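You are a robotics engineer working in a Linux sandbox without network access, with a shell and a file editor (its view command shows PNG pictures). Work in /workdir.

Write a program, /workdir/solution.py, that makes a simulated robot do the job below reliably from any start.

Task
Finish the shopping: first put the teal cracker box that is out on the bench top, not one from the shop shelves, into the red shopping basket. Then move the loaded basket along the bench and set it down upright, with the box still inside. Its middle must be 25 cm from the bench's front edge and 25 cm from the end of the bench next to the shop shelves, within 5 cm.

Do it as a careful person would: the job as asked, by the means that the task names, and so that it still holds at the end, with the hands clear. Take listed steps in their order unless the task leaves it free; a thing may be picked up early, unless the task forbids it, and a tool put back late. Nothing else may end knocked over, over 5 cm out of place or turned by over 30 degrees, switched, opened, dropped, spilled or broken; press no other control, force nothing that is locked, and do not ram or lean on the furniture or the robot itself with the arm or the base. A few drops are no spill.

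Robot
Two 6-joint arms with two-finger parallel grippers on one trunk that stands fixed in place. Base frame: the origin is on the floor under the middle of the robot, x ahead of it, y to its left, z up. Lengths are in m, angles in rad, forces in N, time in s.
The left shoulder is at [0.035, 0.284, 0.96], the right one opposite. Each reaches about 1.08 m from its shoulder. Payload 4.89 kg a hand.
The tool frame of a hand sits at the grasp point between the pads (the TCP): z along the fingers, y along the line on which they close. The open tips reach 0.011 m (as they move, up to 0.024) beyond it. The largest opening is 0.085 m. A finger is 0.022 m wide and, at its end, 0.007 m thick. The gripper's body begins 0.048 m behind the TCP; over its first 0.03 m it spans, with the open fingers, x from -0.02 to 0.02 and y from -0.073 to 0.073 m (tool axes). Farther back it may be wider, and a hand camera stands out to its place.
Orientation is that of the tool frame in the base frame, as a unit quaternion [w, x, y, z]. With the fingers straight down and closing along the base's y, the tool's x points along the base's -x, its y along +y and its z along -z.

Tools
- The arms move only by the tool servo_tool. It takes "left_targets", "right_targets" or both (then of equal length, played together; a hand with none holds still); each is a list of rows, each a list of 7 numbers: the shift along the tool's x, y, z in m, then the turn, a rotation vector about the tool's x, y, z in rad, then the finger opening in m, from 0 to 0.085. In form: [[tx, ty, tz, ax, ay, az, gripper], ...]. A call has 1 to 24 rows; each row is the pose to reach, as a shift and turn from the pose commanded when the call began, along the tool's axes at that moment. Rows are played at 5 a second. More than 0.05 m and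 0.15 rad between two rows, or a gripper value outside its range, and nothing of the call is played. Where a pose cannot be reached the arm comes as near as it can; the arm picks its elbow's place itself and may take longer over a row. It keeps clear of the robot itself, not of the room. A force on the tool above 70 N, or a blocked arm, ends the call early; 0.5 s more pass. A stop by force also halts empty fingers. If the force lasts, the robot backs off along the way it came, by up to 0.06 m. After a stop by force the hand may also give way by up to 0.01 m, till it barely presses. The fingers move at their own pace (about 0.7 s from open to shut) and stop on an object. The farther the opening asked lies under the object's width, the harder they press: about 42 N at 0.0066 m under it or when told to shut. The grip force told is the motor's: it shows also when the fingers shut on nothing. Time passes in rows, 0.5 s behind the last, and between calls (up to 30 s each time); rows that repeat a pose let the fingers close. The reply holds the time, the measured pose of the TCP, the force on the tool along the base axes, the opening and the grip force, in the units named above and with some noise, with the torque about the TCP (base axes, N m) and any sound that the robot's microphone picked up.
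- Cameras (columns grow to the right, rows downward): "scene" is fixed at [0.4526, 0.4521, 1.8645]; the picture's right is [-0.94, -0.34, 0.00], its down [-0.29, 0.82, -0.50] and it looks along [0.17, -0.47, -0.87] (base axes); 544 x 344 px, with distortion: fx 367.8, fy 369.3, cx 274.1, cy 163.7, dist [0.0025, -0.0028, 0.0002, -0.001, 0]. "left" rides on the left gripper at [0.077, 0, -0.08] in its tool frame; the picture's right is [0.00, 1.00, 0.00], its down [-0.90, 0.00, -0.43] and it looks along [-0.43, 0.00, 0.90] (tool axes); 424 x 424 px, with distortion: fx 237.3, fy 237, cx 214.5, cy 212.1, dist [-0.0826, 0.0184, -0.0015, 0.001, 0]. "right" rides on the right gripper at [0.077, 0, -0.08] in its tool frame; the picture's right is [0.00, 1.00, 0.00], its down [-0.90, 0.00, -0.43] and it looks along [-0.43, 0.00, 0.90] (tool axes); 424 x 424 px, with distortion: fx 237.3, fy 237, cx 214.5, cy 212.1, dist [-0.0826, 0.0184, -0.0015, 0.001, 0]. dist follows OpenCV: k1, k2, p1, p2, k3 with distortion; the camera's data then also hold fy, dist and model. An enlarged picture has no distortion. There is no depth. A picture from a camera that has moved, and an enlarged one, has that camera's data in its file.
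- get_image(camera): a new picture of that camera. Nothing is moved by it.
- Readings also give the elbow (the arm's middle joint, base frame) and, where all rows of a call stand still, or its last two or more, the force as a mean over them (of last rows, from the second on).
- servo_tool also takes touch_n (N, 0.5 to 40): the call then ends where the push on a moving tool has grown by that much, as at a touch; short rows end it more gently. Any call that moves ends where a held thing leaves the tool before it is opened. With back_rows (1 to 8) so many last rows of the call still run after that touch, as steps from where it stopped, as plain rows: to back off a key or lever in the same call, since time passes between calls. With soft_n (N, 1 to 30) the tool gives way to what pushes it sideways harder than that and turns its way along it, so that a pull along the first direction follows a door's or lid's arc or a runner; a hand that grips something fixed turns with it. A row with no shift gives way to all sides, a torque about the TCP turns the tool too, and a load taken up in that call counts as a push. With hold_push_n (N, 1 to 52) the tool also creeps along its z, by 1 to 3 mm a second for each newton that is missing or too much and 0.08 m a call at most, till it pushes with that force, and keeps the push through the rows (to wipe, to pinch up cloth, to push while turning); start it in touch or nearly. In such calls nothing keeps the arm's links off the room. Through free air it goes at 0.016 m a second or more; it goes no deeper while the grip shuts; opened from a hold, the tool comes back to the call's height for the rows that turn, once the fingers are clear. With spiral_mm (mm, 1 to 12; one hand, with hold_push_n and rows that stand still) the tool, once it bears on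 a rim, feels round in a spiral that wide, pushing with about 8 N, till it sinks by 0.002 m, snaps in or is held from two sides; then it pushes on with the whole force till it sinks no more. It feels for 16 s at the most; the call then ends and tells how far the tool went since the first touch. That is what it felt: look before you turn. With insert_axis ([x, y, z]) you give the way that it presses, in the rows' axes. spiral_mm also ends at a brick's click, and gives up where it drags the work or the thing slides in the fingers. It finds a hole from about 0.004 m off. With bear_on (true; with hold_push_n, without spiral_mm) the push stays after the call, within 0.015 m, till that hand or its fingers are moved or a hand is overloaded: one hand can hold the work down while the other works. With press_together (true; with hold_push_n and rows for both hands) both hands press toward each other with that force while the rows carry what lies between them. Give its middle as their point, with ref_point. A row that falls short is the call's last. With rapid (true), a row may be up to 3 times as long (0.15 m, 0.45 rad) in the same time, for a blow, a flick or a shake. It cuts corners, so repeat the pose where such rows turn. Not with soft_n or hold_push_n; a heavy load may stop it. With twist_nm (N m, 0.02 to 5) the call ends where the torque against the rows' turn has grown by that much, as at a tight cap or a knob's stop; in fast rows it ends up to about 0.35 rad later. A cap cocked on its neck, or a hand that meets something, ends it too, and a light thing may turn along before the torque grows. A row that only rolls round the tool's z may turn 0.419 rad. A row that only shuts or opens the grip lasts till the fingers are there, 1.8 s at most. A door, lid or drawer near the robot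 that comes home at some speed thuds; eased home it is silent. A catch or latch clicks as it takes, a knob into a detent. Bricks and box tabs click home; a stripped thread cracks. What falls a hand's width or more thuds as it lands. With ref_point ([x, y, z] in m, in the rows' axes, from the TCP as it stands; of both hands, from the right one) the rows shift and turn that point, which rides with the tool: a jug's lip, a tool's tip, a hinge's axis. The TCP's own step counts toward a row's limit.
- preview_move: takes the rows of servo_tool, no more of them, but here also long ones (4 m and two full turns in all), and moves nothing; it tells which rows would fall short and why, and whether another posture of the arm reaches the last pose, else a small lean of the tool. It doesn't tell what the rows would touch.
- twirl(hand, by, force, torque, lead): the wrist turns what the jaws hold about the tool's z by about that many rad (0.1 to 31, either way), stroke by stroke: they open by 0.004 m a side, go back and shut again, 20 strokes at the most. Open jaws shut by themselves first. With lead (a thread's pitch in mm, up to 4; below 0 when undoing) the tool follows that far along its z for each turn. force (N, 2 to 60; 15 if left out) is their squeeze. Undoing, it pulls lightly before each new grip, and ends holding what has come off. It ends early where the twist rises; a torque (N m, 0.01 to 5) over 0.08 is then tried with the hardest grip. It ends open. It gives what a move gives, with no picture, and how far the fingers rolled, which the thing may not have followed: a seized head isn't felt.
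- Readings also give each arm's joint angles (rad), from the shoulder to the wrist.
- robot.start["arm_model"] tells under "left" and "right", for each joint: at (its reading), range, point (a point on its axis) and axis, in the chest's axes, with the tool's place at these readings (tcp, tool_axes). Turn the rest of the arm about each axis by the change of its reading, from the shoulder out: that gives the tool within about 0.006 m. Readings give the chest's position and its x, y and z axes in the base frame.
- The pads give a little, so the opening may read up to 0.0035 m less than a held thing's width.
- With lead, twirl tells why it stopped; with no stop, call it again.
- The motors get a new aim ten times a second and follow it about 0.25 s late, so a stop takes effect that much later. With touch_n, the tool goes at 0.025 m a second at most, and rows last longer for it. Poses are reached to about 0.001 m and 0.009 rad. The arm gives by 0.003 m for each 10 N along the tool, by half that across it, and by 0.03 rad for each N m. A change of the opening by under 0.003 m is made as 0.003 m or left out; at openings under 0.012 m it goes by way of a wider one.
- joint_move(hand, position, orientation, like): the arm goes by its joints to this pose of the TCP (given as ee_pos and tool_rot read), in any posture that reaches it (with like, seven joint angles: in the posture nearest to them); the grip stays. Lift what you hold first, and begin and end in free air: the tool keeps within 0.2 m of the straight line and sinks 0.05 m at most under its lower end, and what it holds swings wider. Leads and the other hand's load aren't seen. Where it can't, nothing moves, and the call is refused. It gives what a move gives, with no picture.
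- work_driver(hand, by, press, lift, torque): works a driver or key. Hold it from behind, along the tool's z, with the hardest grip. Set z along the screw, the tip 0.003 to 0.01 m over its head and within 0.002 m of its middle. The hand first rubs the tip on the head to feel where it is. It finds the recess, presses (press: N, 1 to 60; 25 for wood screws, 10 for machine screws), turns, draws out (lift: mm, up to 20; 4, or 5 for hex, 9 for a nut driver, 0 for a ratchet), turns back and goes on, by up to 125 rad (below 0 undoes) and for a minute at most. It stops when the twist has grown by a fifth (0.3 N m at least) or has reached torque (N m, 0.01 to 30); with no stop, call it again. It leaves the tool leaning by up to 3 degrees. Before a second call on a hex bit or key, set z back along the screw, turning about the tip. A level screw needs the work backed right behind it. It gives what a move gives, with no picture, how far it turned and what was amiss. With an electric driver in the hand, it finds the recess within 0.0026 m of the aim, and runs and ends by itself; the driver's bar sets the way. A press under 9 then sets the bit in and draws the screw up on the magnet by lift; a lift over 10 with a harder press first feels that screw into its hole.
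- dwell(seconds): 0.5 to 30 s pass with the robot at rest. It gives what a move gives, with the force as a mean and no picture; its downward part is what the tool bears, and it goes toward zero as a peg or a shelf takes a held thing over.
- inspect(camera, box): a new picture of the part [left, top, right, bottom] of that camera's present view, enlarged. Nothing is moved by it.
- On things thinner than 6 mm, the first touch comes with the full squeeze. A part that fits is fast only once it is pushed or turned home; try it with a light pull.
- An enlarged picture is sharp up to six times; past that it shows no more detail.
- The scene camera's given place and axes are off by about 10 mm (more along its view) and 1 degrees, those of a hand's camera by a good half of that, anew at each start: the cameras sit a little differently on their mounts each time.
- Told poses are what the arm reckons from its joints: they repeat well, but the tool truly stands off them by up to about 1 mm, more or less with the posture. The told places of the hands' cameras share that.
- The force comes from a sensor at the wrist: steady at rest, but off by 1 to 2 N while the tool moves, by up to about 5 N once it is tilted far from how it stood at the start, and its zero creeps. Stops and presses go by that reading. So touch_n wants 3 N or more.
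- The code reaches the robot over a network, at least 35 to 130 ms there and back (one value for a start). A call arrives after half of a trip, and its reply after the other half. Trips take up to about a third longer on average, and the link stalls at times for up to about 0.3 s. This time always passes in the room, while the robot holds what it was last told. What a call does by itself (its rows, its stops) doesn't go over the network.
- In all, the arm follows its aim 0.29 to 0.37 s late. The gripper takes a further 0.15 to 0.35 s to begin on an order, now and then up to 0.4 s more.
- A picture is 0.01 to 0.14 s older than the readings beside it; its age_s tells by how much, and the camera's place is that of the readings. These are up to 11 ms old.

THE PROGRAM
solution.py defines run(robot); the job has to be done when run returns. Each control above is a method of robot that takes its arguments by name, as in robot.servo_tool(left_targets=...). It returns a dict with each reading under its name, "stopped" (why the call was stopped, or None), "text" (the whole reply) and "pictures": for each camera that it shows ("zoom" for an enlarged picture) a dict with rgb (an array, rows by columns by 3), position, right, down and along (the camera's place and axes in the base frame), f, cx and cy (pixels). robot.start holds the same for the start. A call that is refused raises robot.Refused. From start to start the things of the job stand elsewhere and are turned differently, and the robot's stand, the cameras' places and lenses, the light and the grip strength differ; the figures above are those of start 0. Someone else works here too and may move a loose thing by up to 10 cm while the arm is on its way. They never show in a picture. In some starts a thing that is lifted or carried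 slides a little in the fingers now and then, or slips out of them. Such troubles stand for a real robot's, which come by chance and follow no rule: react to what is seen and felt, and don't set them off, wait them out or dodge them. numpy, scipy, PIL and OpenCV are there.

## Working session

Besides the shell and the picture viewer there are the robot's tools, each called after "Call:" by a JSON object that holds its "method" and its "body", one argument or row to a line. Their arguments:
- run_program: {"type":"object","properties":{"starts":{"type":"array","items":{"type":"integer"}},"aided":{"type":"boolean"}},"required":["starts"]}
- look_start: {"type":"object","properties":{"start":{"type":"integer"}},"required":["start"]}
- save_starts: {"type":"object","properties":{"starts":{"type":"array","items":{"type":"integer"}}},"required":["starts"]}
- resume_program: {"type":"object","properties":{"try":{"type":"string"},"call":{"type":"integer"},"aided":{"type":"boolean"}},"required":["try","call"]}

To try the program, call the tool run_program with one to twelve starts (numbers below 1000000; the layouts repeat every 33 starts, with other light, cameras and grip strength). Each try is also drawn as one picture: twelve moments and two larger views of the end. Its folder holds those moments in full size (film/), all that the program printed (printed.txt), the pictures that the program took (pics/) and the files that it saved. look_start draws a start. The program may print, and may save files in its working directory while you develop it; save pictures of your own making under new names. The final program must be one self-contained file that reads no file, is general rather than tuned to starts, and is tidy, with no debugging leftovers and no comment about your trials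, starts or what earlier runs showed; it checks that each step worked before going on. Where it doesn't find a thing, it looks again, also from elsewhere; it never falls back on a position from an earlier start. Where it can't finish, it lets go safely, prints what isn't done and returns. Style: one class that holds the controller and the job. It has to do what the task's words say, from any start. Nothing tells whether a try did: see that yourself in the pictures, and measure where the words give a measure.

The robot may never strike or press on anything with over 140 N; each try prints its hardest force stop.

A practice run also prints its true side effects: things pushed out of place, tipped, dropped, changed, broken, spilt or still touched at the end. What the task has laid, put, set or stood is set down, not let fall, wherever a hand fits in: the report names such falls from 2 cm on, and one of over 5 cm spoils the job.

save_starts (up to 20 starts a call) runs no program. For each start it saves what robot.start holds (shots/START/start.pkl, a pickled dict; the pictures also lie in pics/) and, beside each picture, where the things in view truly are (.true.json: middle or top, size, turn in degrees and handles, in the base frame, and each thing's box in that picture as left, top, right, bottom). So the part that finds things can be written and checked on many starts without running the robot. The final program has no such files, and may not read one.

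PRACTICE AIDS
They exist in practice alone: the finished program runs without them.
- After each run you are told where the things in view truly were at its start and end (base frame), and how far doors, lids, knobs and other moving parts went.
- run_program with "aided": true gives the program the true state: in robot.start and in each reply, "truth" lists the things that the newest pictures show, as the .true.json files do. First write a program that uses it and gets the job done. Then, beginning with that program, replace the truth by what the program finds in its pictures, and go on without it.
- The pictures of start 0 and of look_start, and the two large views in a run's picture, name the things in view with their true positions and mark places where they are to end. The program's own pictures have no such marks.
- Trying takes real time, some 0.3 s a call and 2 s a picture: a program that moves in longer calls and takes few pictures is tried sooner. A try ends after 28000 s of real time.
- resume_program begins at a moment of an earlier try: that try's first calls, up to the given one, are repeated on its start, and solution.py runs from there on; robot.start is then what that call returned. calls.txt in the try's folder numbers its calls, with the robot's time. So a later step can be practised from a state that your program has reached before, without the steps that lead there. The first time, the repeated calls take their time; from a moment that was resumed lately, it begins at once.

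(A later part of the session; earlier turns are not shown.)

View /workdir/view/m.png

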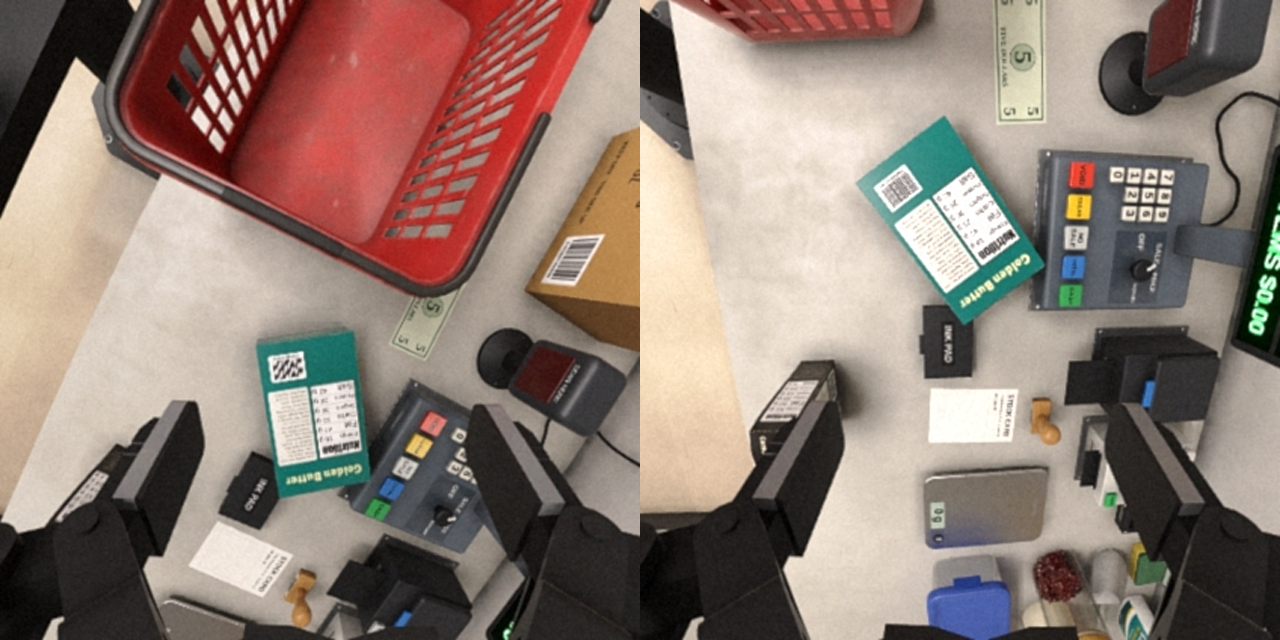

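```bash
cd /workdir && md5sum solution.py old/solution_033.py && wc -l solution.py dev/*.py && cat dev/p0_head.py
```

```text
752834ba3865331a51bd86de725bce51  solution.py
752834ba3865331a51bd86de725bce51  old/solution_033.py
  1062 solution.py
    85 dev/aided.py
    65 dev/base.py
     0 dev/dbg.py
    48 dev/devtail.py
    14 dev/e1.py
    22 dev/e2.py
    10 dev/e3.py
   258 dev/p0_head.py
   211 dev/p1_see.py
   384 dev/p2_ctrl.py
   209 dev/p3_job.py
  2368 total
"""Put the teal cracker box into the red basket, then carry the basket to the end of the bench."""
from collections import Counter, namedtuple
from copy import copy
from itertools import combinations, product

import cv2
import numpy as np
from scipy.ndimage import gaussian_filter1d, map_coordinates, maximum_filter1d, uniform_filter, uniform_filter1d
from scipy.optimize import minimize
from scipy.spatial.transform import Rotation

HANDS = ("left", "right")
OTHER = {"left": "right", "right": "left"}
AHEAD, LEFT, UP = np.eye(3)

# The things of the job, in metres. A thing's frame has x along its length and z upward.
BENCH_Z = 0.86
UPRIGHT, ON_EDGE, FLAT = (0.127, 0.055, 0.212), (0.212, 0.055, 0.127), (0.212, 0.127, 0.055)
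BOX_GRIP = 16                           # N; much more would crush the box
BOX_SHARE = 0.37                        # of the loaded basket's weight
BASKET_HEIGHT = 0.23
BASKET_FLOOR = 0.004
RIM = np.array([0.215, 0.150])          # half sizes of the rim's outside
RIM_MIDDLE = RIM - 0.0065
RIM_CORNER = 0.045
FOOT = np.array([0.172, 0.107])         # half sizes of the basket's underside
WALL_LEAN = np.radians(8)
HANDLE_TOP = BASKET_HEIGHT + 0.010      # the handles lie folded on the rim
BASKET_LIFT = 0.022                     # things are carried low, so that they have not far to fall
BOX_LIFT = 0.05
LOW_LIFT = 0.035                        # from this height a hand feels its way down
RIM_GAP = 0.045                         # the box keeps this far from the rim as it goes up and over
GOAL = np.array([0.25, -0.25, 0])       # from the bench's front corner at the shelves
GOAL_TOLERANCE = 0.025
ROUNDS = 24
PATIENCE = 4                            # the job is given up when any other setback has come this often

# Blocks that the arms keep out of (least and greatest x, y, z), measured from that corner.
FURNITURE = np.array([
    [(0, -3, -1), (1, 0, 0.04)],                    # the bench and the small things on it
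    [(0.43, -3, 0), (1, -0.85, 0.10)],              # the till's keys
    [(0.48, -3, 0), (1, -0.42, 0.20)],              # the scanner and the carton
    [(0.52, -3, 0), (1, -0.72, 0.40)],              # the till's display
    [(0.09, -3, 0), (0.17, -1.195, 0.185)],         # other goods
    [(0.27, 0.135, -1), (3, 3, 2)]])                # the shelves

# The hand.
OPEN = 0.085
NARROW = 0.07                           # for the box between the basket's walls
RIM_OPEN = 0.058
HOVER = 0.09                            # a hand waits this far back from a grip
CAMERA = np.array([[0, -0.9024, -0.4309, 0.0768], [1, 0, 0, 0], [0, -0.4309, 0.9024, -0.0803], [0, 0, 0, 1]])
NEAREST = 0.01                          # a camera shows nothing nearer
HAND_BALLS = np.array([                 # x, y, z, radius in the tool frame
    [0, 0, -0.26, 0.05], [0, 0, -0.19, 0.046], [0, 0, -0.145, 0.042], [0, 0, -0.11, 0.04],
    [0.05, 0, -0.098, 0.014], [0.082, 0, -0.088, 0.028],
    [0, 0.052, -0.068, 0.022], [0, -0.052, -0.068, 0.022],
    [0, 0.05, -0.03, 0.016], [0, -0.05, -0.03, 0.016], [0, 0.046, 0, 0.014], [0, -0.046, 0, 0.014]])
FINGER_BALLS = 6

Limb = namedtuple("Limb", "base upper fore offset wrist hand limits")
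View = namedtuple("View", "rgb eye matrix free")
Colour = namedtuple("Colour", "hue hue_range chroma doubt")
Shape = namedtuple("Shape", "colour size height parts")
Sighting = namedtuple("Sighting", "shape pose seen match spill")


class Trouble(Exception):
    """A step did not work."""


class Slip(Trouble):
    """The load slid in the fingers or out of them; such a step is always worth another try."""


# ---------------------------------------------------------------- geometry

def unit(v):
    return v / np.linalg.norm(v, axis=-1, keepdims=True)


def dot(a, b):
    return np.sum(a * b, axis=-1)


def frame(place=(0, 0, 0), turn=(0, 0, 0)):
    """Poses (4 x 4) from places and rotation vectors."""
    place, turn = np.broadcast_arrays(np.asarray(place, float), np.asarray(turn, float))
    pose = np.tile(np.eye(4), place.shape[:-1] + (1, 1))
    pose[..., :3, :3] = Rotation.from_rotvec(turn.reshape(-1, 3).copy()).as_matrix().reshape(turn.shape + (3,))
    pose[..., :3, 3] = place
    return pose


def aimed(place, z, x):
    """Poses with the given z axis and the x axis nearest to the given one."""
    place, z, x = np.broadcast_arrays(np.asarray(place, float), unit(z), x)
    x = unit(x - z * dot(x, z)[..., None])
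    pose = frame(place)
    pose[..., :3, :3] = np.stack([x, np.cross(z, x), z], axis=-1)
    return pose


def level(x, y, z, yaw):
    return frame(np.stack(np.broadcast_arrays(x, y, z), axis=-1), np.multiply.outer(yaw, UP))


def yaw_of(pose):
    return np.arctan2(pose[..., 1, 0], pose[..., 0, 0])


def placed(pose, points):
    return points @ np.swapaxes(pose[..., :3, :3], -1, -2) + pose[..., None, :3, 3]


def raised(pose, height):
    return frame(UP * height) @ pose


def offset_to(start, end):
    """Shift and rotation vector, in the axes of start, that lead to end."""
    step = np.linalg.inv(start) @ end
    return step[..., :3, 3], Rotation.from_matrix(step[..., :3, :3]).as_rotvec()


def apart(a, b):
    return [np.linalg.norm(part) for part in offset_to(a, b)]


def eased(rows):
    """Shares of a way for rows that begin and end gently; the longest is 1.5 times the mean."""
    t = np.arange(1, rows + 1) / rows
    return t * t * (3 - 2 * t)


def grid(*axes):
    return [g.ravel() for g in np.meshgrid(*axes, indexing="ij")]


def ring(half, corner, height, steps=5):
    """Points round a level rectangle with rounded corners."""
    points = []
    for k, signs in enumerate([(1, 1), (-1, 1), (-1, -1), (1, -1)]):
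        for a in (k + np.linspace(0, 1, steps)) * np.pi / 2:
            points.append([*((half - corner) * signs + corner * np.array([np.cos(a), np.sin(a)])), height])
    return np.array(points)


def rim_distance(points):
    """Signed level distance from the middle of the rim, for points in the basket's frame."""
    over = np.abs(points[..., :2]) - (RIM_MIDDLE - RIM_CORNER)
    return np.linalg.norm(np.maximum(over, 0), axis=-1) + np.minimum(over.max(axis=-1), 0) - RIM_CORNER


def wall_distance(points):
    """The same from the basket's leaning wall, at the height of each point."""
    return rim_distance(points) + np.tan(WALL_LEAN) * np.maximum(BASKET_HEIGHT - points[..., 2], 0)


def pinch(top, down, along, lean, room):
    """Grips on an edge at `top`, leaning along it (above 0 the camera is uppermost).

    The edge comes no farther into the hand than `room` behind the grasp point.
    """
    cos, sin = np.cos(lean)[..., None], np.sin(lean)[..., None]
    depth = room * cos - 0.02 * np.abs(sin)
    return aimed(top + depth * down, cos * down + sin * along, cos * along - sin * down)


def standoff(grip):
    """Where a hand waits before and after a grip: back along its fingers, and above the basket."""
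    pose = grip @ frame(-HOVER * UP)
    pose[..., 2, 3] = np.maximum(pose[..., 2, 3], BENCH_Z + HANDLE_TOP + 0.035)
    return pose


def downward(x, y):
    return aimed([x, y, BENCH_Z + 0.47], -UP, -AHEAD)


CUBE = np.array(list(product((-0.5, 0.5), repeat=3)))
GIRTH = np.array(list(product(np.linspace(-0.5, 0.5, 7), (-0.5, 0, 0.5), [-0.3])))       # a level cut through a box
TEAL = Colour(hue=172, hue_range=26, chroma=0.17, doubt=0.25)
RED = Colour(hue=-2, hue_range=18, chroma=0.3, doubt=0.4)
BOXES = [Shape(TEAL, size, BENCH_Z + size[2] / 2, [(1, CUBE * size)]) for size in (UPRIGHT, ON_EDGE, FLAT)]
BASKET = Shape(RED, (*(2 * RIM), BASKET_HEIGHT), BENCH_Z, [
    (1, np.vstack([ring(RIM, RIM_CORNER, BASKET_HEIGHT), ring(RIM, RIM_CORNER, BASKET_HEIGHT - 0.02),
                   ring(FOOT, 0.025, 0.002)])),
    (-2, ring(RIM - 0.001, RIM_CORNER, BASKET_HEIGHT + 0.004)),         # the dark handles lie between these two
    (2, ring(RIM - 0.011, RIM_CORNER - 0.01, BASKET_HEIGHT + 0.004))])
PARKED = {"left": downward(0.42, 0.42), "right": downward(0.42, -0.45)}


# ---------------------------------------------------------------- kinematics

def limb_from(model, chest):
    """Link lengths and joint limits of an arm with three parallel joints."""
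    points, across = np.array(model["point"]) + chest, unit(np.array(model["axis"][1]))

    def length(v):
        return np.linalg.norm(v - across * dot(v, across))

    return Limb(base=points[0], upper=length(points[3] - points[1]), fore=length(points[4] - points[3]),
                offset=dot(points[5] - points[0], across), wrist=abs(dot(points[6] - points[5], model["axis"][5])),
                hand=dot(np.array(model["tcp"]) + chest - points[5], np.array(model["tool_axes"][2])),
                limits=np.array([[-1.4, 1.4], model["range"][1], model["range"][3], [-0.1, 3.4], [-1.15, 1.15],
                                 np.array(model["range"][6]) * 0.985]))


def joints_for(limb, pose):
    """Elbow-up joint angles (heading, shoulder, elbow, pitch, swing, roll) and the reach to spare."""
    x, z = pose[..., :3, 0], pose[..., :3, 2]
    centre = pose[..., :3, 3] - limb.hand * z - limb.base
    radius = np.maximum(np.hypot(centre[..., 0], centre[..., 1]), abs(limb.offset))
    heading = np.arctan2(centre[..., 1], centre[..., 0]) - np.arcsin(limb.offset / radius)
    forward = np.stack([np.cos(heading), np.sin(heading), 0 * heading], axis=-1)
    across = np.cross(UP, forward)
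    tilt = np.arctan2(-dot(z, forward), -z[..., 2])
    link = np.cos(tilt)[..., None] * forward - np.sin(tilt)[..., None] * UP
    wrist = centre - limb.wrist * link
    out, high = dot(wrist, forward), wrist[..., 2]
    span = np.hypot(out, high)
    elbow = np.arccos(np.clip((span**2 - limb.upper**2 - limb.fore**2) / (2 * limb.upper * limb.fore), -1, 1))
    shoulder = np.arctan2(out, high) - np.arctan2(limb.fore * np.sin(elbow), limb.upper + limb.fore * np.cos(elbow))
    joints = np.stack([heading, shoulder, elbow, shoulder + elbow - tilt, np.arcsin(np.clip(dot(z, across), -1, 1)),
                       np.arctan2(-dot(x, np.cross(z, link)), -dot(x, link))], axis=-1)
    allowed = np.all((joints >= limb.limits[:, 0]) & (joints <= limb.limits[:, 1]), axis=-1)
    return joints, np.where(allowed, limb.upper + limb.fore - span, -1.0)


def arm_at(limb, joints):
    """The tool's pose, and balls (middles, radii) that cover the arm from the shoulder to the fingers."""
    heading, shoulder, elbow, pitch, swing, roll = np.moveaxis(joints, -1, 0)[..., None]
    forward = np.cos(heading) * AHEAD + np.sin(heading) * LEFT
    across = np.cross(UP, forward)

    def leaning(angle):
        return np.sin(angle) * forward + np.cos(angle) * UP

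    tilt = shoulder + elbow - pitch
    upper, fore, link = limb.upper * leaning(shoulder), limb.fore * leaning(shoulder + elbow), leaning(tilt + np.pi / 2)
    side, wrist = limb.offset * across, limb.base + upper + fore
    z = np.sin(swing) * across - np.cos(swing) * leaning(tilt)
    pose = aimed(wrist + side + limb.wrist * link + limb.hand * z, z,
                 -np.cos(roll) * link - np.sin(roll) * np.cross(z, link))
    balls = [(limb.base + side + t * upper, 0.07) for t in (0.5, 0.75, 1.0)]
    balls += [(limb.base + upper + t * fore, 0.05) for t in np.linspace(0, 0.85, 7)]
    balls += [(wrist + t * side, 0.05) for t in (-0.12, 0.45)]
    balls += [(wrist + side + t * link, 0.05) for t in (-0.02, 0.04)]
    middles = np.concatenate([np.stack([b[0] for b in balls], axis=-2), placed(pose, HAND_BALLS[:, :3])], axis=-2)
    return pose, middles, np.concatenate([[b[1] for b in balls], HAND_BALLS[:, 3]])


def gap_between(first, second):
    """Least gap between two sets of balls."""
    (a, a_radii), (b, b_radii) = first, second
    gaps = np.linalg.norm(a[..., :, None, :] - b[..., None, :, :], axis=-1) - a_radii[:, None] - b_radii
    return gaps.min(axis=(-1, -2))
```

```bash
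cd /workdir && cat dev/p1_see.py
```

```text
# ---------------------------------------------------------------- seeing

def undistorted(picture):
    matrix = np.array([[picture["f"], 0, picture["cx"]], [0, picture["fy"], picture["cy"]], [0, 0, 1]])
    return cv2.undistort(picture["rgb"], matrix, np.array(picture["dist"])), matrix


def pixels(eye, matrix, points):
    """Where points appear in the picture of a camera with the pose `eye`."""
    seen = (points - eye[..., None, :3, 3]) @ eye[..., :3, :3]
    return (seen[..., :2] / np.maximum(seen[..., 2:], NEAREST)) @ matrix[:2, :2] + matrix[:2, 2]


def sampled(image, at):
    return map_coordinates(image, [at[..., 1], at[..., 0]], order=1, mode="nearest")


def camera_mount(pictures, opening):
    """The hand camera's pose in the tool frame, from where the edges of the open fingers appear."""
    images = [undistorted(picture) for picture in pictures]
    matrix = images[0][1]
    light = cv2.GaussianBlur(np.max([rgb.max(axis=2) for rgb, _ in images], axis=0).astype(np.float32), (0, 0), 0.8)
    light = np.log(np.minimum(light, 125) + 15)
    edge, way = [], []
    for side in (1, -1):
        inner, outer = side * opening / 2, side * (opening / 2 + 0.007)
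        chain = np.array([[0.011, outer, 0.002], [0.011, outer, 0.011], [0.011, inner, 0.011],
                          [-0.011, inner, 0.011], [-0.011, inner, -0.02]])
        for a, b, count in zip(chain, chain[1:], (3, 4, 8, 12)):
            edge += [a + (b - a) * t for t in (np.arange(count) + 0.5) / count]
            way += [side * (b - a)] * count
    edge = np.array(edge)
    along = pixels(CAMERA, matrix, edge + 0.01 * np.array(way)) - pixels(CAMERA, matrix, edge)
    outward = unit(along[:, ::-1] * [-1, 1])
    mount = CAMERA
    for span, count, reach in ((0.024, 25, 3.5), (0.003, 13, 1.5), (0.0006, 7, 1.2)):
        mounts = frame(np.stack(grid(*[np.linspace(-span, span, count)] * 3), axis=-1)) @ mount
        at = pixels(mounts, matrix, edge)
        contrast = sampled(light, at + reach * outward) - sampled(light, at - reach * outward)
        mount = mounts[np.argmax(contrast.sum(axis=-1))]
    return mount


def outline(view, points):
    """Mask of the convex outline of points, as far as it lies before the camera."""
    mask = np.zeros(view.free.shape, np.uint8)
    depth = (points - view.eye[:3, 3]) @ view.eye[:3, 2] - NEAREST
    front = depth > 0
    if not front.any():
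        return mask
    if not front.all():
        shares = depth[front, None] / (depth[front, None] - depth[~front])
        cuts = points[front, None] + shares[..., None] * (points[~front] - points[front, None])
        points = np.vstack([points[front], *cuts])
    corners = np.int32(np.rint(16 * pixels(view.eye, view.matrix, points)))
    return cv2.fillConvexPoly(mask, cv2.convexHull(corners), 1, cv2.LINE_8, 4)


def view_from(picture, mount, blockers):
    """A picture without distortion or colour cast. `blockers` are sets of points round what hides the scene."""
    rgb, matrix = undistorted(picture)
    eye = frame(picture["position"])
    eye[:3, :3] = np.column_stack([picture["right"], picture["down"], picture["along"]])
    view = View(rgb.astype(np.float32), eye @ np.linalg.inv(CAMERA) @ mount, matrix, np.ones(rgb.shape[:2], bool))
    for points in blockers:
        view.free[outline(view, points) > 0] = False
    bright, dim = view.rgb.max(axis=2), view.rgb.min(axis=2)
    grey = view.rgb[(dim > 0.72 * bright) & (dim > 70) & (bright < 250)]
    if len(grey) > 1000:
        view.rgb[:] /= np.median(grey / grey.mean(axis=1, keepdims=True), axis=0)
    return view


def finger_parts(opening):
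    """Corners of blocks that cover the fingers and the palm, in the tool frame."""
    pad = opening / 2
    blocks = [((-0.013, 0.013), (pad - 0.002, pad + 0.014), (-0.025, 0.013 + 0.16 * (OPEN - opening))),
              ((-0.022, 0.022), (pad / 2 + 0.012, pad / 2 + 0.055), (-0.06, -0.024 + 0.16 * (OPEN - opening))),
              ((-0.03, 0.02), (0, 0.04), (-0.06, -0.045))]
    return [np.array(list(product(*block))) * [1, side, 1] for block in blocks for side in (1, -1)]


def coloured(view, colour):
    """From 0 to 1, how much each pixel has the colour."""
    rgb = cv2.GaussianBlur(view.rgb, (0, 0), 0.7)
    hue, _, value = cv2.split(cv2.cvtColor(rgb, cv2.COLOR_RGB2HSV))
    chroma = (value - rgb.min(axis=2)) / (value + 20)
    off_hue = np.abs((hue - colour.hue + 180) % 360 - 180)
    return np.clip((colour.hue_range - off_hue) / 6, 0, 1) * np.clip(2 * chroma / colour.chroma - 1.5, 0, 1) * view.free


def overlap(first, second, colour):
    """From 0 to 1, how well two views agree on where the colour is."""
    masks = np.array([coloured(first, colour), coloured(second, colour)])
    return masks.min(axis=0).sum() / (masks.max(axis=0).sum() + 1)


def fit(views, shape, guesses):
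    """The level pose, near one of the guesses, whose outline best covers the shape's colour; and its score."""
    evidence = [np.float32((coloured(view, shape.colour) - shape.colour.doubt) * view.free) for view in views]

    def moved(pose, change):
        return frame([change[0], change[1], 0]) @ pose @ frame(turn=UP * change[2] * 2 / shape.size[0])

    def loss(change, start, parts):
        pose = moved(start, change)
        return -sum(weight * cv2.sumElems(cv2.copyTo(image, outline(view, placed(pose, points))))[0]
                    for view, image in zip(views, evidence) for weight, points in parts)

    def improved(starts, step, parts):
        options = dict(initial_simplex=step * np.eye(4, 3, -1), xatol=abs(step) / 20, fatol=np.inf, maxfev=120)
        found = [minimize(loss, np.zeros(3), (start, parts), "Nelder-Mead", options=options) for start in starts]
        best = np.argmin([result.fun for result in found])
        return moved(starts[best], found[best].x), -found[best].fun

    rough = improved(guesses, 0.03, shape.parts[:1])[0]
    again = improved([rough], -0.02, shape.parts[:1])[0]
    pose = improved([guesses[0], rough, again], 0.01, shape.parts)[0]
    return improved([pose], -0.005, shape.parts)


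def guesses_from(views, shape, bench_end):
    """Poses on the bench that put the shape on the largest patches of its colour."""
    middle = BENCH_Z + shape.size[2] / 2
    spots = []
    for view in views:
        mask = cv2.morphologyEx(np.uint8(coloured(view, shape.colour) > 0.5), cv2.MORPH_CLOSE, np.ones((7, 7)))
        _, _, stats, centres = cv2.connectedComponentsWithStats(mask)
        for area, centre in zip(stats[1:, cv2.CC_STAT_AREA], centres[1:]):
            ray = view.eye[:3, :3] @ np.linalg.solve(view.matrix, [*centre, 1])
            x, y, _ = view.eye[:3, 3] + ray * (middle - view.eye[2, 3]) / min(ray[2], -0.1)
            if area > 150 and y < bench_end:
                spots.append((area, x, y))
    return [level(x, y, shape.height, yaw) for _, x, y in sorted(spots, reverse=True)[:2]
            for yaw in np.radians([0, 45, 90, 135])]


def agreement(views, shape, pose):
    """Shares of the shape's outline that are in view and that have its colour, and of that colour close outside."""
    whole, seen, inside, around, outside = np.full(5, 1e-6)
    for view in views:
        colour, points = coloured(view, shape.colour), placed(pose, shape.parts[0][1])
        mask = outline(view, points)
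        wider = cv2.dilate(mask, np.ones((21, 21))) > cv2.dilate(mask, np.ones((9, 9)))
        whole += cv2.contourArea(cv2.convexHull(np.float32(pixels(view.eye, view.matrix, points))))
        seen += np.sum(mask * view.free)
        inside += np.sum(mask * colour)
        around += np.sum(wider * view.free)
        outside += np.sum(wider * colour)
    return seen / whole, inside / (seen + 100), outside / (around + 100)


def sight(views, shapes, last=None, bench_end=np.inf):
    """The shape and pose that explain the views best, or None.

    Near ties go to the first shape, and of two equal turns to the one nearer the last pose.
    """
    found = []
    for shape in shapes:
        guesses = [] if last is None else [level(*last[:2, 3], shape.height, yaw_of(last))]
        guesses += guesses_from(views, shape, bench_end)
        if guesses:
            pose, score = fit(views, shape, guesses)
            found.append((score * (1.1 if shape is shapes[0] else 1), shape, pose))
    if not found:
        return None
    score, shape, pose = max(found, key=lambda result: result[0])
    if last is not None and dot(pose[:3, 0], last[:3, 0]) < 0:
        pose = pose @ frame(turn=np.pi * UP)
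    return Sighting(shape, pose, *agreement(views, shape, pose)) if score > 100 else None


def certain(sighting, seen):
    """Whether a sighting fits its pictures well, with at least that share of the thing in view."""
    return sighting is not None and sighting.seen > seen and sighting.match > 0.42 and sighting.spill < 0.08


def in_place(views, shape, pose, slack):
    """Whether close views show the shape's colour at this pose, and its main patch stays within the outline."""
    points = shape.parts[0][1]
    wider = placed(pose, points + slack * np.sign(points) * [1, 1, 0])
    for view in views:
        _, labels = cv2.connectedComponents(np.uint8(coloured(view, shape.colour) > 0.5))
        areas = np.bincount(labels.ravel(), minlength=2)[1:]
        if np.sum(outline(view, wider)[labels == 1 + np.argmax(areas)]) <= 0.95 * areas.max():
            return False
    return agreement(views, shape, pose)[1] > 0.25


def bench_corner(view, beyond):
    """The bench's front corner past y = `beyond`: two sharp edges round a plain patch. Also how clear it is."""
    cell, run = 0.003, 80
    x, y = np.meshgrid(np.arange(0.15, 1.0, cell), np.arange(1.1, beyond - run * cell, -cell), indexing="ij")
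    at = np.float32(pixels(view.eye, view.matrix, np.stack([x, y, 0 * x + BENCH_Z], axis=-1)))
    clear = cv2.erode(np.uint8(view.free & (coloured(view, RED) < 0.1)), np.ones((11, 11)))
    clear = cv2.erode(cv2.remap(clear, at, None, cv2.INTER_NEAREST), np.ones((7, 7)))[..., None]
    red, green, blue = cv2.split(np.log(cv2.remap(view.rgb, at, None, cv2.INTER_LINEAR) + 20))
    tones = np.dstack([green, 3 * (red - blue)])
    edges, inside = [], 0.002
    for axis in (0, 1):
        slopes = np.clip(gaussian_filter1d(gaussian_filter1d(tones, 1.2, axis, order=1), 2, 1 - axis), -0.03, 0.03)
        slopes = uniform_filter1d(slopes * clear, run, 1 - axis, origin=-run // 2)
        edge = np.linalg.norm(slopes, axis=-1) - np.linalg.norm(gaussian_filter1d(slopes, 4, axis), axis=-1)
        edges.append(np.maximum(edge, 0))
        inside += np.roll(maximum_filter1d(edges[-1], 50, axis, origin=-25), -4, axis)
    clarity = np.sqrt(edges[0] * edges[1]) / inside * uniform_filter(np.float32(clear[..., 0]), 50, origin=-25)
    clarity[y < beyond] = 0
    best = np.unravel_index(np.argmax(clarity), clarity.shape)
    return np.array([x[best], y[best]]), clarity[best]
```

```bash
cd /workdir && cat dev/p2_ctrl.py
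```

```text
class Shopper:
    """Controller of the two arms, and the job."""

    def __init__(self, robot):
        self.robot = robot
        self.reading = robot.start
        chest = np.array(robot.start["chest position"])
        self.limb = {hand: limb_from(robot.start["arm_model"][hand], chest) for hand in HANDS}
        self.aim = {hand: self.measured(hand) for hand in HANDS}
        self.opening = dict.fromkeys(HANDS, OPEN)
        self.mount = dict.fromkeys(HANDS, CAMERA)
        self.unloaded = {}              # for each hand that is at a grip, its upward force before it took hold
        self.release = OPEN             # the opening with which it came there
        self.variety = 0                # after setbacks, views and grips other than the best get their turn
        self.random = np.random.default_rng(0)
        self.corner = None
        self.basket = None
        self.box = None
        self.box_shape = BOXES[0]
        self.fallen = False             # the box has slipped, and has not been set down since

    # ------------------------------------------------------------ moving

    def measured(self, hand):
        w, x, y, z = self.reading[hand + "_tool_rot"]
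        return frame(self.reading[hand + "_ee_pos"], Rotation.from_quat([x, y, z, w]).as_rotvec())

    def play(self, paths, **options):
        """Run hands through their poses, one to a row, while the other keeps its aim. False if a call was stopped."""
        count = len(next(iter(paths.values())))
        paths = {hand: paths.get(hand, np.array([self.aim[hand]] * count)) for hand in HANDS}
        for first in range(0, count, 24):
            steps = {hand: offset_to(self.aim[hand], paths[hand][first:first + 24]) for hand in HANDS}
            rows = {hand + "_targets": [[*row, self.opening[hand]] for row in np.hstack(steps[hand]).tolist()]
                    for hand in HANDS}
            self.reading = self.robot.servo_tool(**rows, **options)
            self.aim = {hand: self.aim_after(hand, paths[hand][:first + 24][-1]) for hand in HANDS}
            if self.reading["stopped"]:
                return False
        return True

    def aim_after(self, hand, goal):
        """The commanded pose after a call: its goal, a place on the way there after a touch, or where the hand is."""
        if not self.reading["stopped"]:
            return goal
        if "row's line" not in self.reading["stopped"]:
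            return self.measured(hand)
        (way, turn), (gone, _) = offset_to(self.aim[hand], goal), offset_to(self.aim[hand], self.measured(hand))
        share = dot(gone, way) / (dot(way, way) + 1e-9)
        return self.aim[hand] @ frame(share * way, share * turn)

    def sweep(self, paths, step=0.045, **options):
        """Follow finely drawn paths together from where the hands are, starting and ending gently."""
        paths = {hand: np.concatenate([[self.aim[hand]], path]) for hand, path in paths.items()}
        paces = [np.maximum(np.linalg.norm(shift, axis=-1) / step, np.linalg.norm(turn, axis=-1) / (3 * step))
                 for shift, turn in (offset_to(path[:-1], path[1:]) for path in paths.values())]
        way = np.concatenate([[0], np.cumsum(np.max(paces, axis=0) + 1e-9)])
        at = np.interp(eased(int(1.5 * way[-1]) + 1) * way[-1], way, np.arange(len(way)))
        before = np.minimum(at.astype(int), len(way) - 2)
        share = (at - before)[:, None]
        rows = {}
        for hand, path in paths.items():
            shift, turn = offset_to(path[before], path[before + 1])
            rows[hand] = path[before] @ frame(shift * share, turn * share)
        return self.play(rows, **options)

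    def line(self, goals, step=0.03, **options):
        return self.sweep({hand: [goal] for hand, goal in goals.items()}, step, **options)

    def set_fingers(self, hands, opening):
        self.opening.update(dict.fromkeys(hands, opening))
        self.play({hand: np.array([self.aim[hand]] * 3) for hand in hands})

    def upward_forces(self, hands):
        self.reading = self.robot.dwell(seconds=0.6)
        return {hand: self.reading[hand + "_mean force"][2] for hand in hands}

    def route(self, goals):
        """Paths through free air to the goals, directly or by a detour; None if there are none."""
        now = {hand: joints_for(self.limb[hand], self.aim[hand])[0] for hand in HANDS}
        ends = {hand: joints_for(self.limb[hand], goals.get(hand, self.aim[hand]))[0] for hand in HANDS}
        for way in ("direct", "high", "parked"):
            arms = {}
            for hand in HANDS:
                middle = (now[hand] + ends[hand]) / 2
                if hand in goals and way == "high":
                    middle[1] -= 0.2
                if hand in goals and way == "parked":
                    middle[:5] = joints_for(self.limb[hand], PARKED[hand])[0][:5]
                joints = np.concatenate([np.linspace(now[hand], middle, 30), np.linspace(middle, ends[hand], 30)])
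                arms[hand] = arm_at(self.limb[hand], joints)
            gaps = [self.clearance(*arms[hand][1:]).min(axis=-1) for hand in goals]
            gaps += [arms[hand][0][:, 2, 3] - BENCH_Z - UPRIGHT[2] - 0.03 for hand in goals]
            gaps.append(gap_between(arms["left"][1:], arms["right"][1:]) - 0.015)
            if all(gap.min() > min(0.02, gap[0] - 0.003, gap[-1] - 0.003) for gap in gaps):
                return {hand: arms[hand][0] for hand in goals}
        return None

    def park(self):
        """Bring the empty hands out of the way, the one that is free to go first."""
        for hand in HANDS + HANDS:
            if hand not in self.unloaded and apart(self.aim[hand], PARKED[hand])[0] > 0.01:
                paths = self.route({hand: PARKED[hand]})
                if paths is not None:
                    self.sweep(paths)

    def travel(self, goals):
        """Bring empty hands to the goals; if the arms are in each other's way, they are parked first."""
        for _ in range(3):
            for hand in goals:
                shift, turn = apart(self.aim[hand], self.measured(hand))
                if shift > 0.005 or turn > 0.015:
                    self.aim[hand] = self.measured(hand)
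            paths = self.route(goals)
            if paths is None:
                self.park()
            elif not self.sweep(paths):
                raise Trouble("an arm met something on its way")
            elif all(apart(self.measured(hand), goal)[0] < 0.005 for hand, goal in goals.items()):
                return
        raise Trouble("an arm did not get to its place")

    # ------------------------------------------------------------ holding

    def reach_for(self, grips):
        """Feel the way from the standoffs to the grips."""
        self.unloaded, self.release = self.upward_forces(grips), min(self.opening.values())
        self.line(grips, touch_n=7)
        if any(apart(self.aim[hand], grip)[0] > 0.006 for hand, grip in grips.items()):
            raise Trouble("a hand met something on the way to its grip")

    def holds(self, hand):
        """Whether something keeps the fingers from closing as far as they were told."""
        return self.reading[hand + "_gripper_width"] > max(self.opening[hand] + 0.001, 0.006)

    def bring(self, paths, step, **options):
        """Move what the hands hold."""
        arrived = self.sweep(paths, step, **options)
        if not all(self.holds(hand) for hand in paths):
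            raise Slip("the load slipped out of the fingers")
        if not arrived:
            raise Trouble("the load met something on its way")

    def lowered(self, bearing, depth):
        """The gripping hands, lowered; a basket that hangs from only one of them turns down about its far foot."""
        motion = frame(-depth * UP)
        if len(bearing) < len(self.unloaded):
            high, low = self.aim[bearing[0]][:3, 3], self.aim[OTHER[bearing[0]]][:3, 3]
            lever = 0.75 * (high - low) * [1, 1, 0]
            foot = np.append((high - lever)[:2], BENCH_Z)
            motion = frame(foot, np.cross(UP, lever) * depth / dot(lever, lever)) @ frame(-foot)
        return {hand: motion @ self.aim[hand] for hand in self.unloaded}

    def set_down(self):
        """Lower the gripping hands until their load stands and they no longer bear its weight."""
        touched = False
        for _ in range(14):
            forces = self.upward_forces(self.unloaded)
            bearing = [hand for hand in forces if forces[hand] < self.unloaded[hand] - 2]
            if not bearing:
                return
            if touched:
                self.line(self.lowered(bearing, 0.003))
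            else:
                touched = not self.line(self.lowered(bearing, LOW_LIFT + 0.012), 0.006, touch_n=4)

    def let_go(self):
        """Set down whatever is held, open the fingers and draw the hands back once nothing hangs on them."""
        hands = list(self.unloaded)
        if hands:
            self.set_down()
            self.set_fingers(hands, self.release)
            self.set_down()
            self.unloaded = {}
            self.line({hand: standoff(self.aim[hand]) for hand in hands})
        self.opening = dict.fromkeys(HANDS, OPEN)

    # ------------------------------------------------------------ planning

    def furniture_gaps(self, points):
        """Gaps from points to the furniture; until the bench is found, to all that lies below the basket's height."""
        if self.corner is None:
            return points[..., 2] - BENCH_Z - HANDLE_TOP + np.maximum(0.35 - points[..., 0], 0) * 3
        places = (points - self.corner)[..., None, :]
        return np.maximum(FURNITURE[:, 0] - places, places - FURNITURE[:, 1]).max(axis=-1).min(axis=-1)

    def clearance(self, middles, radii, basket=None):
        """Gaps from each of an arm's balls to the furniture and the basket."""
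        gaps = self.furniture_gaps(middles)
        basket = self.basket if basket is None else basket
        if basket is not None:
            inside = placed(np.linalg.inv(basket), middles)
            above = np.maximum(inside[..., 2] - HANDLE_TOP + 0.006, 0)
            gaps = np.minimum(gaps, np.hypot(wall_distance(inside), above) - 0.006)
        return gaps - radii

    def strain(self, hand, paths, held_basket=None):
        """How near paths come to the arm's limits and to things (inf beyond them); and the arm's balls."""
        joints, spare = joints_for(self.limb[hand], paths)
        _, middles, radii = arm_at(self.limb[hand], joints)
        gaps = self.clearance(middles, radii, held_basket)
        gaps[..., -FINGER_BALLS:] += 0.008 if held_basket is None else np.inf
        gap = gaps.min(axis=-1)
        cost = (15 * np.maximum(0.06 - spare, 0) + 15 * np.maximum(0.025 - gap, 0)
                + np.maximum(np.abs(joints[..., 4]) - 0.7, 0) + np.maximum(np.abs(joints[..., 5]) - 2.7, 0))
        cost = np.where((spare > 0.008) & (gap > 0.004), cost, np.inf).max(axis=-1)
        wraps = np.any(np.abs(np.diff(joints[..., 5], axis=-1)) > np.pi, axis=-1)
        return np.where(wraps, np.inf, cost + self.variety * self.random.random(cost.shape)), (middles, radii)

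    def balls(self, hand, poses):
        """The balls of an arm at all these poses, as one set."""
        _, middles, radii = arm_at(self.limb[hand], joints_for(self.limb[hand], np.reshape(poses, (-1, 4, 4)))[0])
        return middles.reshape(-1, 3), np.tile(radii, len(middles))

    def view_pose(self, hand, target, distance, avoid, elsewhere=False):
        """A pose from which the hand's camera looks down on target, clear of the other hand's poses `avoid`."""
        tilt, side, roll = grid(np.radians([8, 20, 32, 44]), np.radians(np.arange(0, 360, 30)),
                                np.radians(np.arange(0, 360, 30)))
        ray = np.stack([np.sin(tilt) * np.cos(side), np.sin(tilt) * np.sin(side), -np.cos(tilt)], axis=-1)
        eyes = aimed(target - distance * ray, ray, np.stack([np.cos(roll), np.sin(roll), 0 * roll], axis=-1))
        poses = eyes @ frame(turn=-0.24 * AHEAD) @ np.linalg.inv(CAMERA)
        cost, (middles, radii) = self.strain(hand, poses[:, None])
        gap = gap_between((middles[:, 0], radii), self.balls(OTHER[hand], avoid))
        moves = joints_for(self.limb[hand], poses)[0] - joints_for(self.limb[hand], self.aim[hand])[0]
        cost = cost + 1.5 * tilt**2 + 0.08 * np.abs(moves).sum(axis=-1) + 5 * np.maximum(0.12 - gap, 0)
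        cost[(gap < 0.04) | (poses[:, 2, 3] < BENCH_Z + HANDLE_TOP + 0.06)] = np.inf
        if elsewhere:
            cost[np.linalg.norm(eyes[:, :3, 3] - (self.aim[hand] @ CAMERA)[:3, 3], axis=-1) < 0.14] = np.inf
        return poses[np.argmin(cost)] if np.isfinite(cost.min()) else None

    def gap_to_rim(self, poses):
        """Level gaps from the box at these poses to the basket's rim."""
        return rim_distance(placed(np.linalg.inv(self.basket) @ poses, GIRTH * self.box_shape.size)).min(axis=-1)

    def beside_basket(self, poses, gap):
        """Poses of the box, pushed away from the basket's middle until they keep that gap to its rim."""
        away = unit((poses - self.basket)[..., :3, 3] * [1, 1, 0])
        for _ in range(4):
            poses = frame(away * np.maximum(gap - self.gap_to_rim(poses), 0)[..., None]) @ poses
        return poses

    def plan_approaches(self, turns):
        """Ways of the box, low over the bench, to several places beside the basket for each turn; and their costs.

        A way may run along the bench for a while before it goes inward and round.
        """
        start = raised(self.box, BOX_LIFT)
        bearings, delays = grid(np.radians(np.arange(-150, -59, 15)), [0, 0.2, 0.35, 0.5])
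        x, y = self.basket[:2, 3:] + 0.2 * np.array([np.cos(bearings), np.sin(bearings)])
        ends = self.beside_basket(level(x, y, start[2, 3], yaw_of(start) + turns[:, None]), RIM_GAP)
        shift_x, shift_y = np.moveaxis((ends - start)[..., :2, 3:], -2, 0)
        shares = np.linspace(0, 1, 25)
        late = np.clip((shares - delays[:, None]) / (1 - delays[:, None]), 0, 1)
        ways = self.beside_basket(level(start[0, 3] + shift_x * late, start[1, 3] + shift_y * shares, start[2, 3],
                                        yaw_of(start) + turns[:, None, None] * late), 0.025)
        gaps = self.furniture_gaps(placed(ways, GIRTH * self.box_shape.size)).min(axis=-1)
        grazing = np.maximum(np.minimum(gaps[..., :1], 0.025) - gaps, 0).max(axis=-1)
        brink = np.maximum(self.corner[0] + 0.17 - ways[..., 12::12, 0, 3], 0).sum(axis=-1)
        length = np.linalg.norm(np.diff(ways[..., :3, 3], axis=-2), axis=-1).sum(axis=-1)
        return ways[:, :, ::3], 100 * grazing + 6 * brink + 0.5 * length + 0.06 * np.abs(turns[:, None])

    def box_grips(self, hand):
        """Grips across the box's top, leaning as the reach asks, each with its cost."""
        top = UP * (self.box_shape.size[2] / 2 + BASKET_FLOOR * self.in_basket(self.box))
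        for lean, side in product(np.radians([0, 15, 25, 35, 45, -15]), (1, -1)):
            grip = pinch(top, -UP, side * AHEAD, lean, 0.028)
            way = np.linspace(standoff(self.box @ grip), self.box @ grip, 5)
            yield grip, self.strain(hand, way)[0] + 1.2 * lean**2

    def spots_in_basket(self, hand, grip, turns, room, height):
        """For each turn of the held box, poses within `room` of the basket's middle; and their costs."""
        size = self.box_shape.size
        yaws = yaw_of(self.box) + turns - yaw_of(self.basket)
        extent = np.stack([np.abs(np.cos(yaws)), np.abs(np.sin(yaws))], axis=-1)
        play = room - (extent * size[0] + extent[:, ::-1] * size[1]) / 2
        xy = play[:, None] * np.stack(grid(*[[0, -0.5, 0.5, -1, 1]] * 2), axis=-1)
        poses = self.basket @ level(xy[..., 0], xy[..., 1], height + size[2] / 2, yaws[:, None])
        costs = self.strain(hand, (poses @ grip)[:, :, None])[0] + 4 * np.linalg.norm(xy, axis=-1)
        return poses, np.where(play.min(axis=-1, keepdims=True) > 0, costs, np.inf)

    def plan_loading(self):
        """The right hand's grip on the box, the box's way to the basket, and its way over the rim; or None."""
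        turns = np.radians(np.arange(-150, 151, 15))
        approaches, approach_costs = self.plan_approaches(turns)
        tops = raised(approaches[:, :, -1], HANDLE_TOP + RIM_GAP - BOX_LIFT)
        least, best = np.inf, None
        for grip, cost in self.box_grips("right"):
            if cost >= least:
                continue
            ends = []
            for room, height in ((RIM - 0.055, HANDLE_TOP + RIM_GAP), (FOOT - 0.03, BASKET_FLOOR)):
                poses, costs = self.spots_in_basket("right", grip, turns, room, height)
                ends.append(poses[np.arange(len(turns)), np.argmin(costs, axis=1)])
                cost = cost + costs.min(axis=1, keepdims=True)
            crossings = np.linspace(tops, ends[0][:, None], 3, axis=2)
            ways = np.concatenate([np.broadcast_to(self.box, tops.shape)[:, :, None], approaches, crossings], axis=2)
            costs = (cost + approach_costs + self.strain("right", ways @ grip)[0]
                     + np.linalg.norm((ends[0][:, None] - tops)[..., :3, 3], axis=-1))
            turn, place = np.unravel_index(np.argmin(costs), costs.shape)
            if costs[turn, place] < least:
                crossing = np.array([*crossings[turn, place], raised(ends[1][turn], LOW_LIFT)])
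                least, best = costs[turn, place], (grip, approaches[turn, place], crossing)
        return best

    def better_place_for_basket(self):
        """The nearest place on the bench at which the basket can be loaded."""
        trial = copy(self)
        for shift in sorted(product((0, -0.05, -0.1), (0.06, 0, -0.06, -0.12), [0]), key=np.linalg.norm)[1:]:
            trial.basket = frame(shift) @ self.basket
            on_bench = placed(trial.basket, ring(FOOT, 0.025, 0))[:, 0].min() > self.corner[0]
            if on_bench and trial.gap_to_rim(self.box) > 0.03 and trial.plan_loading() is not None:
                return trial.basket[:3, 3]
        raise Trouble("the hand cannot bring the box to the basket")

    def plan_restanding(self):
        """A hand, its grip on the box in the basket, and the box's way to the basket's middle; or None."""
        if self.box_shape.size == FLAT:
            return None
        turns = np.radians([0, 15, -15, 30, -30, 45, -45])
        least, best = np.inf, None
        for hand in HANDS:
            for grip, cost in self.box_grips(hand):
                poses, costs = self.spots_in_basket(hand, grip, turns, FOOT - 0.015, 0)
                costs = costs + cost + 0.3 * np.abs(turns[:, None])
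                if costs.min() < least:
                    end = poses[np.unravel_index(np.argmin(costs), costs.shape)]
                    least, best = costs.min(), (hand, grip, raised(np.array([self.box, end]), LOW_LIFT))
        return best

    def carry_path(self, goal, turn, shares):
        """Poses of the basket from where it stands to the goal; it turns only once it is out in the open."""
        start = self.basket[:3, 3]
        return level(start[0] + (goal[0] - start[0]) * np.minimum(2 * shares, 1),
                     start[1] + (goal[1] - start[1]) * shares, BENCH_Z,
                     yaw_of(self.basket) + turn * np.clip(1.5 * shares - 0.5, 0, 1))

    def rim_grips(self):
        """Spots on the rim that are clear of the box, grips for each (in the basket's frame), and their costs."""
        spots, outward = [], []
        for way in (AHEAD, LEFT, -AHEAD, -LEFT):
            along = np.cross(UP, way)
            half = RIM_MIDDLE @ np.abs(along[:2]) - RIM_CORNER - 0.008
            for share in np.linspace(-1, 1, 2 * int(half / 0.015) + 1):
                spots.append(way * np.append(RIM_MIDDLE, 0) + along * half * share + UP * BASKET_HEIGHT)
                outward.append(way)
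        in_box = placed(np.linalg.inv(self.box) @ self.basket, np.array(spots))
        clear = np.linalg.norm(np.maximum(np.abs(in_box) - np.divide(self.box_shape.size, 2), 0), axis=-1) > 0.05
        spots, outward = np.array(spots)[clear, None], np.array(outward)[clear, None]
        sides, leans = grid([1, -1], np.radians([0, 15, 25, 35, 42, 50, -15, -25]))
        down = -np.cos(WALL_LEAN) * UP - np.sin(WALL_LEAN) * outward
        grips = pinch(spots, down, np.cross(UP, outward) * sides[:, None], leans, 0.031)
        return spots[:, 0], grips, np.where(leans < 0, 1.3, 0.8) * leans**2

    def plan_carry(self, goal):
        """Two grips on the rim with the load's middle between them, and how far the basket turns on its way."""
        spots, grips, lean_costs = self.rim_grips()
        balance = BOX_SHARE * (np.linalg.inv(self.basket) @ self.box)[:3, 3] * self.in_basket(self.box)
        rays = (spots - balance) * [1, 1, 0]
        spans = np.linalg.norm(rays[:, None] - rays, axis=-1)
        askew = np.abs(np.cross(rays[:, None], rays)[..., 2]) / np.maximum(spans, 1e-6)
        pair_costs = np.where((spans > 0.25) & (askew < 0.03), 1500 * askew**2, np.inf)
        backs = frame(np.outer([-HOVER, 0, 0, 0, 0, 0, -HOVER], UP))
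        least, best = np.inf, None
        for turn in np.radians([0, 15, -15, 30, -30, 45, -45, 65, -65, 90, -90]):
            if 0.7 * abs(turn) > least:
                break
            baskets = self.carry_path(goal, turn, np.array([0, 0, 0.25, 0.5, 0.75, 1, 1]))
            baskets[1:-1, 2, 3] += BASKET_LIFT
            costs, chosen, arms = {}, {}, {}
            for hand in HANDS:
                cost, (middles, radii) = self.strain(hand, baskets @ grips[:, :, None] @ backs, baskets)
                pick = np.arange(len(spots)), np.argmin(cost + lean_costs, axis=1)
                costs[hand], chosen[hand], arms[hand] = (cost + lean_costs)[pick], grips[pick], middles[pick]
            pairs = pair_costs + costs["left"][:, None] + costs["right"] + 0.7 * abs(turn)
            for left, right in np.argwhere(pairs < least):
                gap = gap_between((arms["left"][left], radii), (arms["right"][right], radii)).min()
                cost = pairs[left, right] + 10 * max(0.08 - gap, 0)
                if gap > 0.03 and cost < least:
                    least, best = cost, ({"left": chosen["left"][left], "right": chosen["right"][right]}, turn)
        if best is None:
            raise Trouble("the hands cannot carry the basket from where it stands")
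        return best
```

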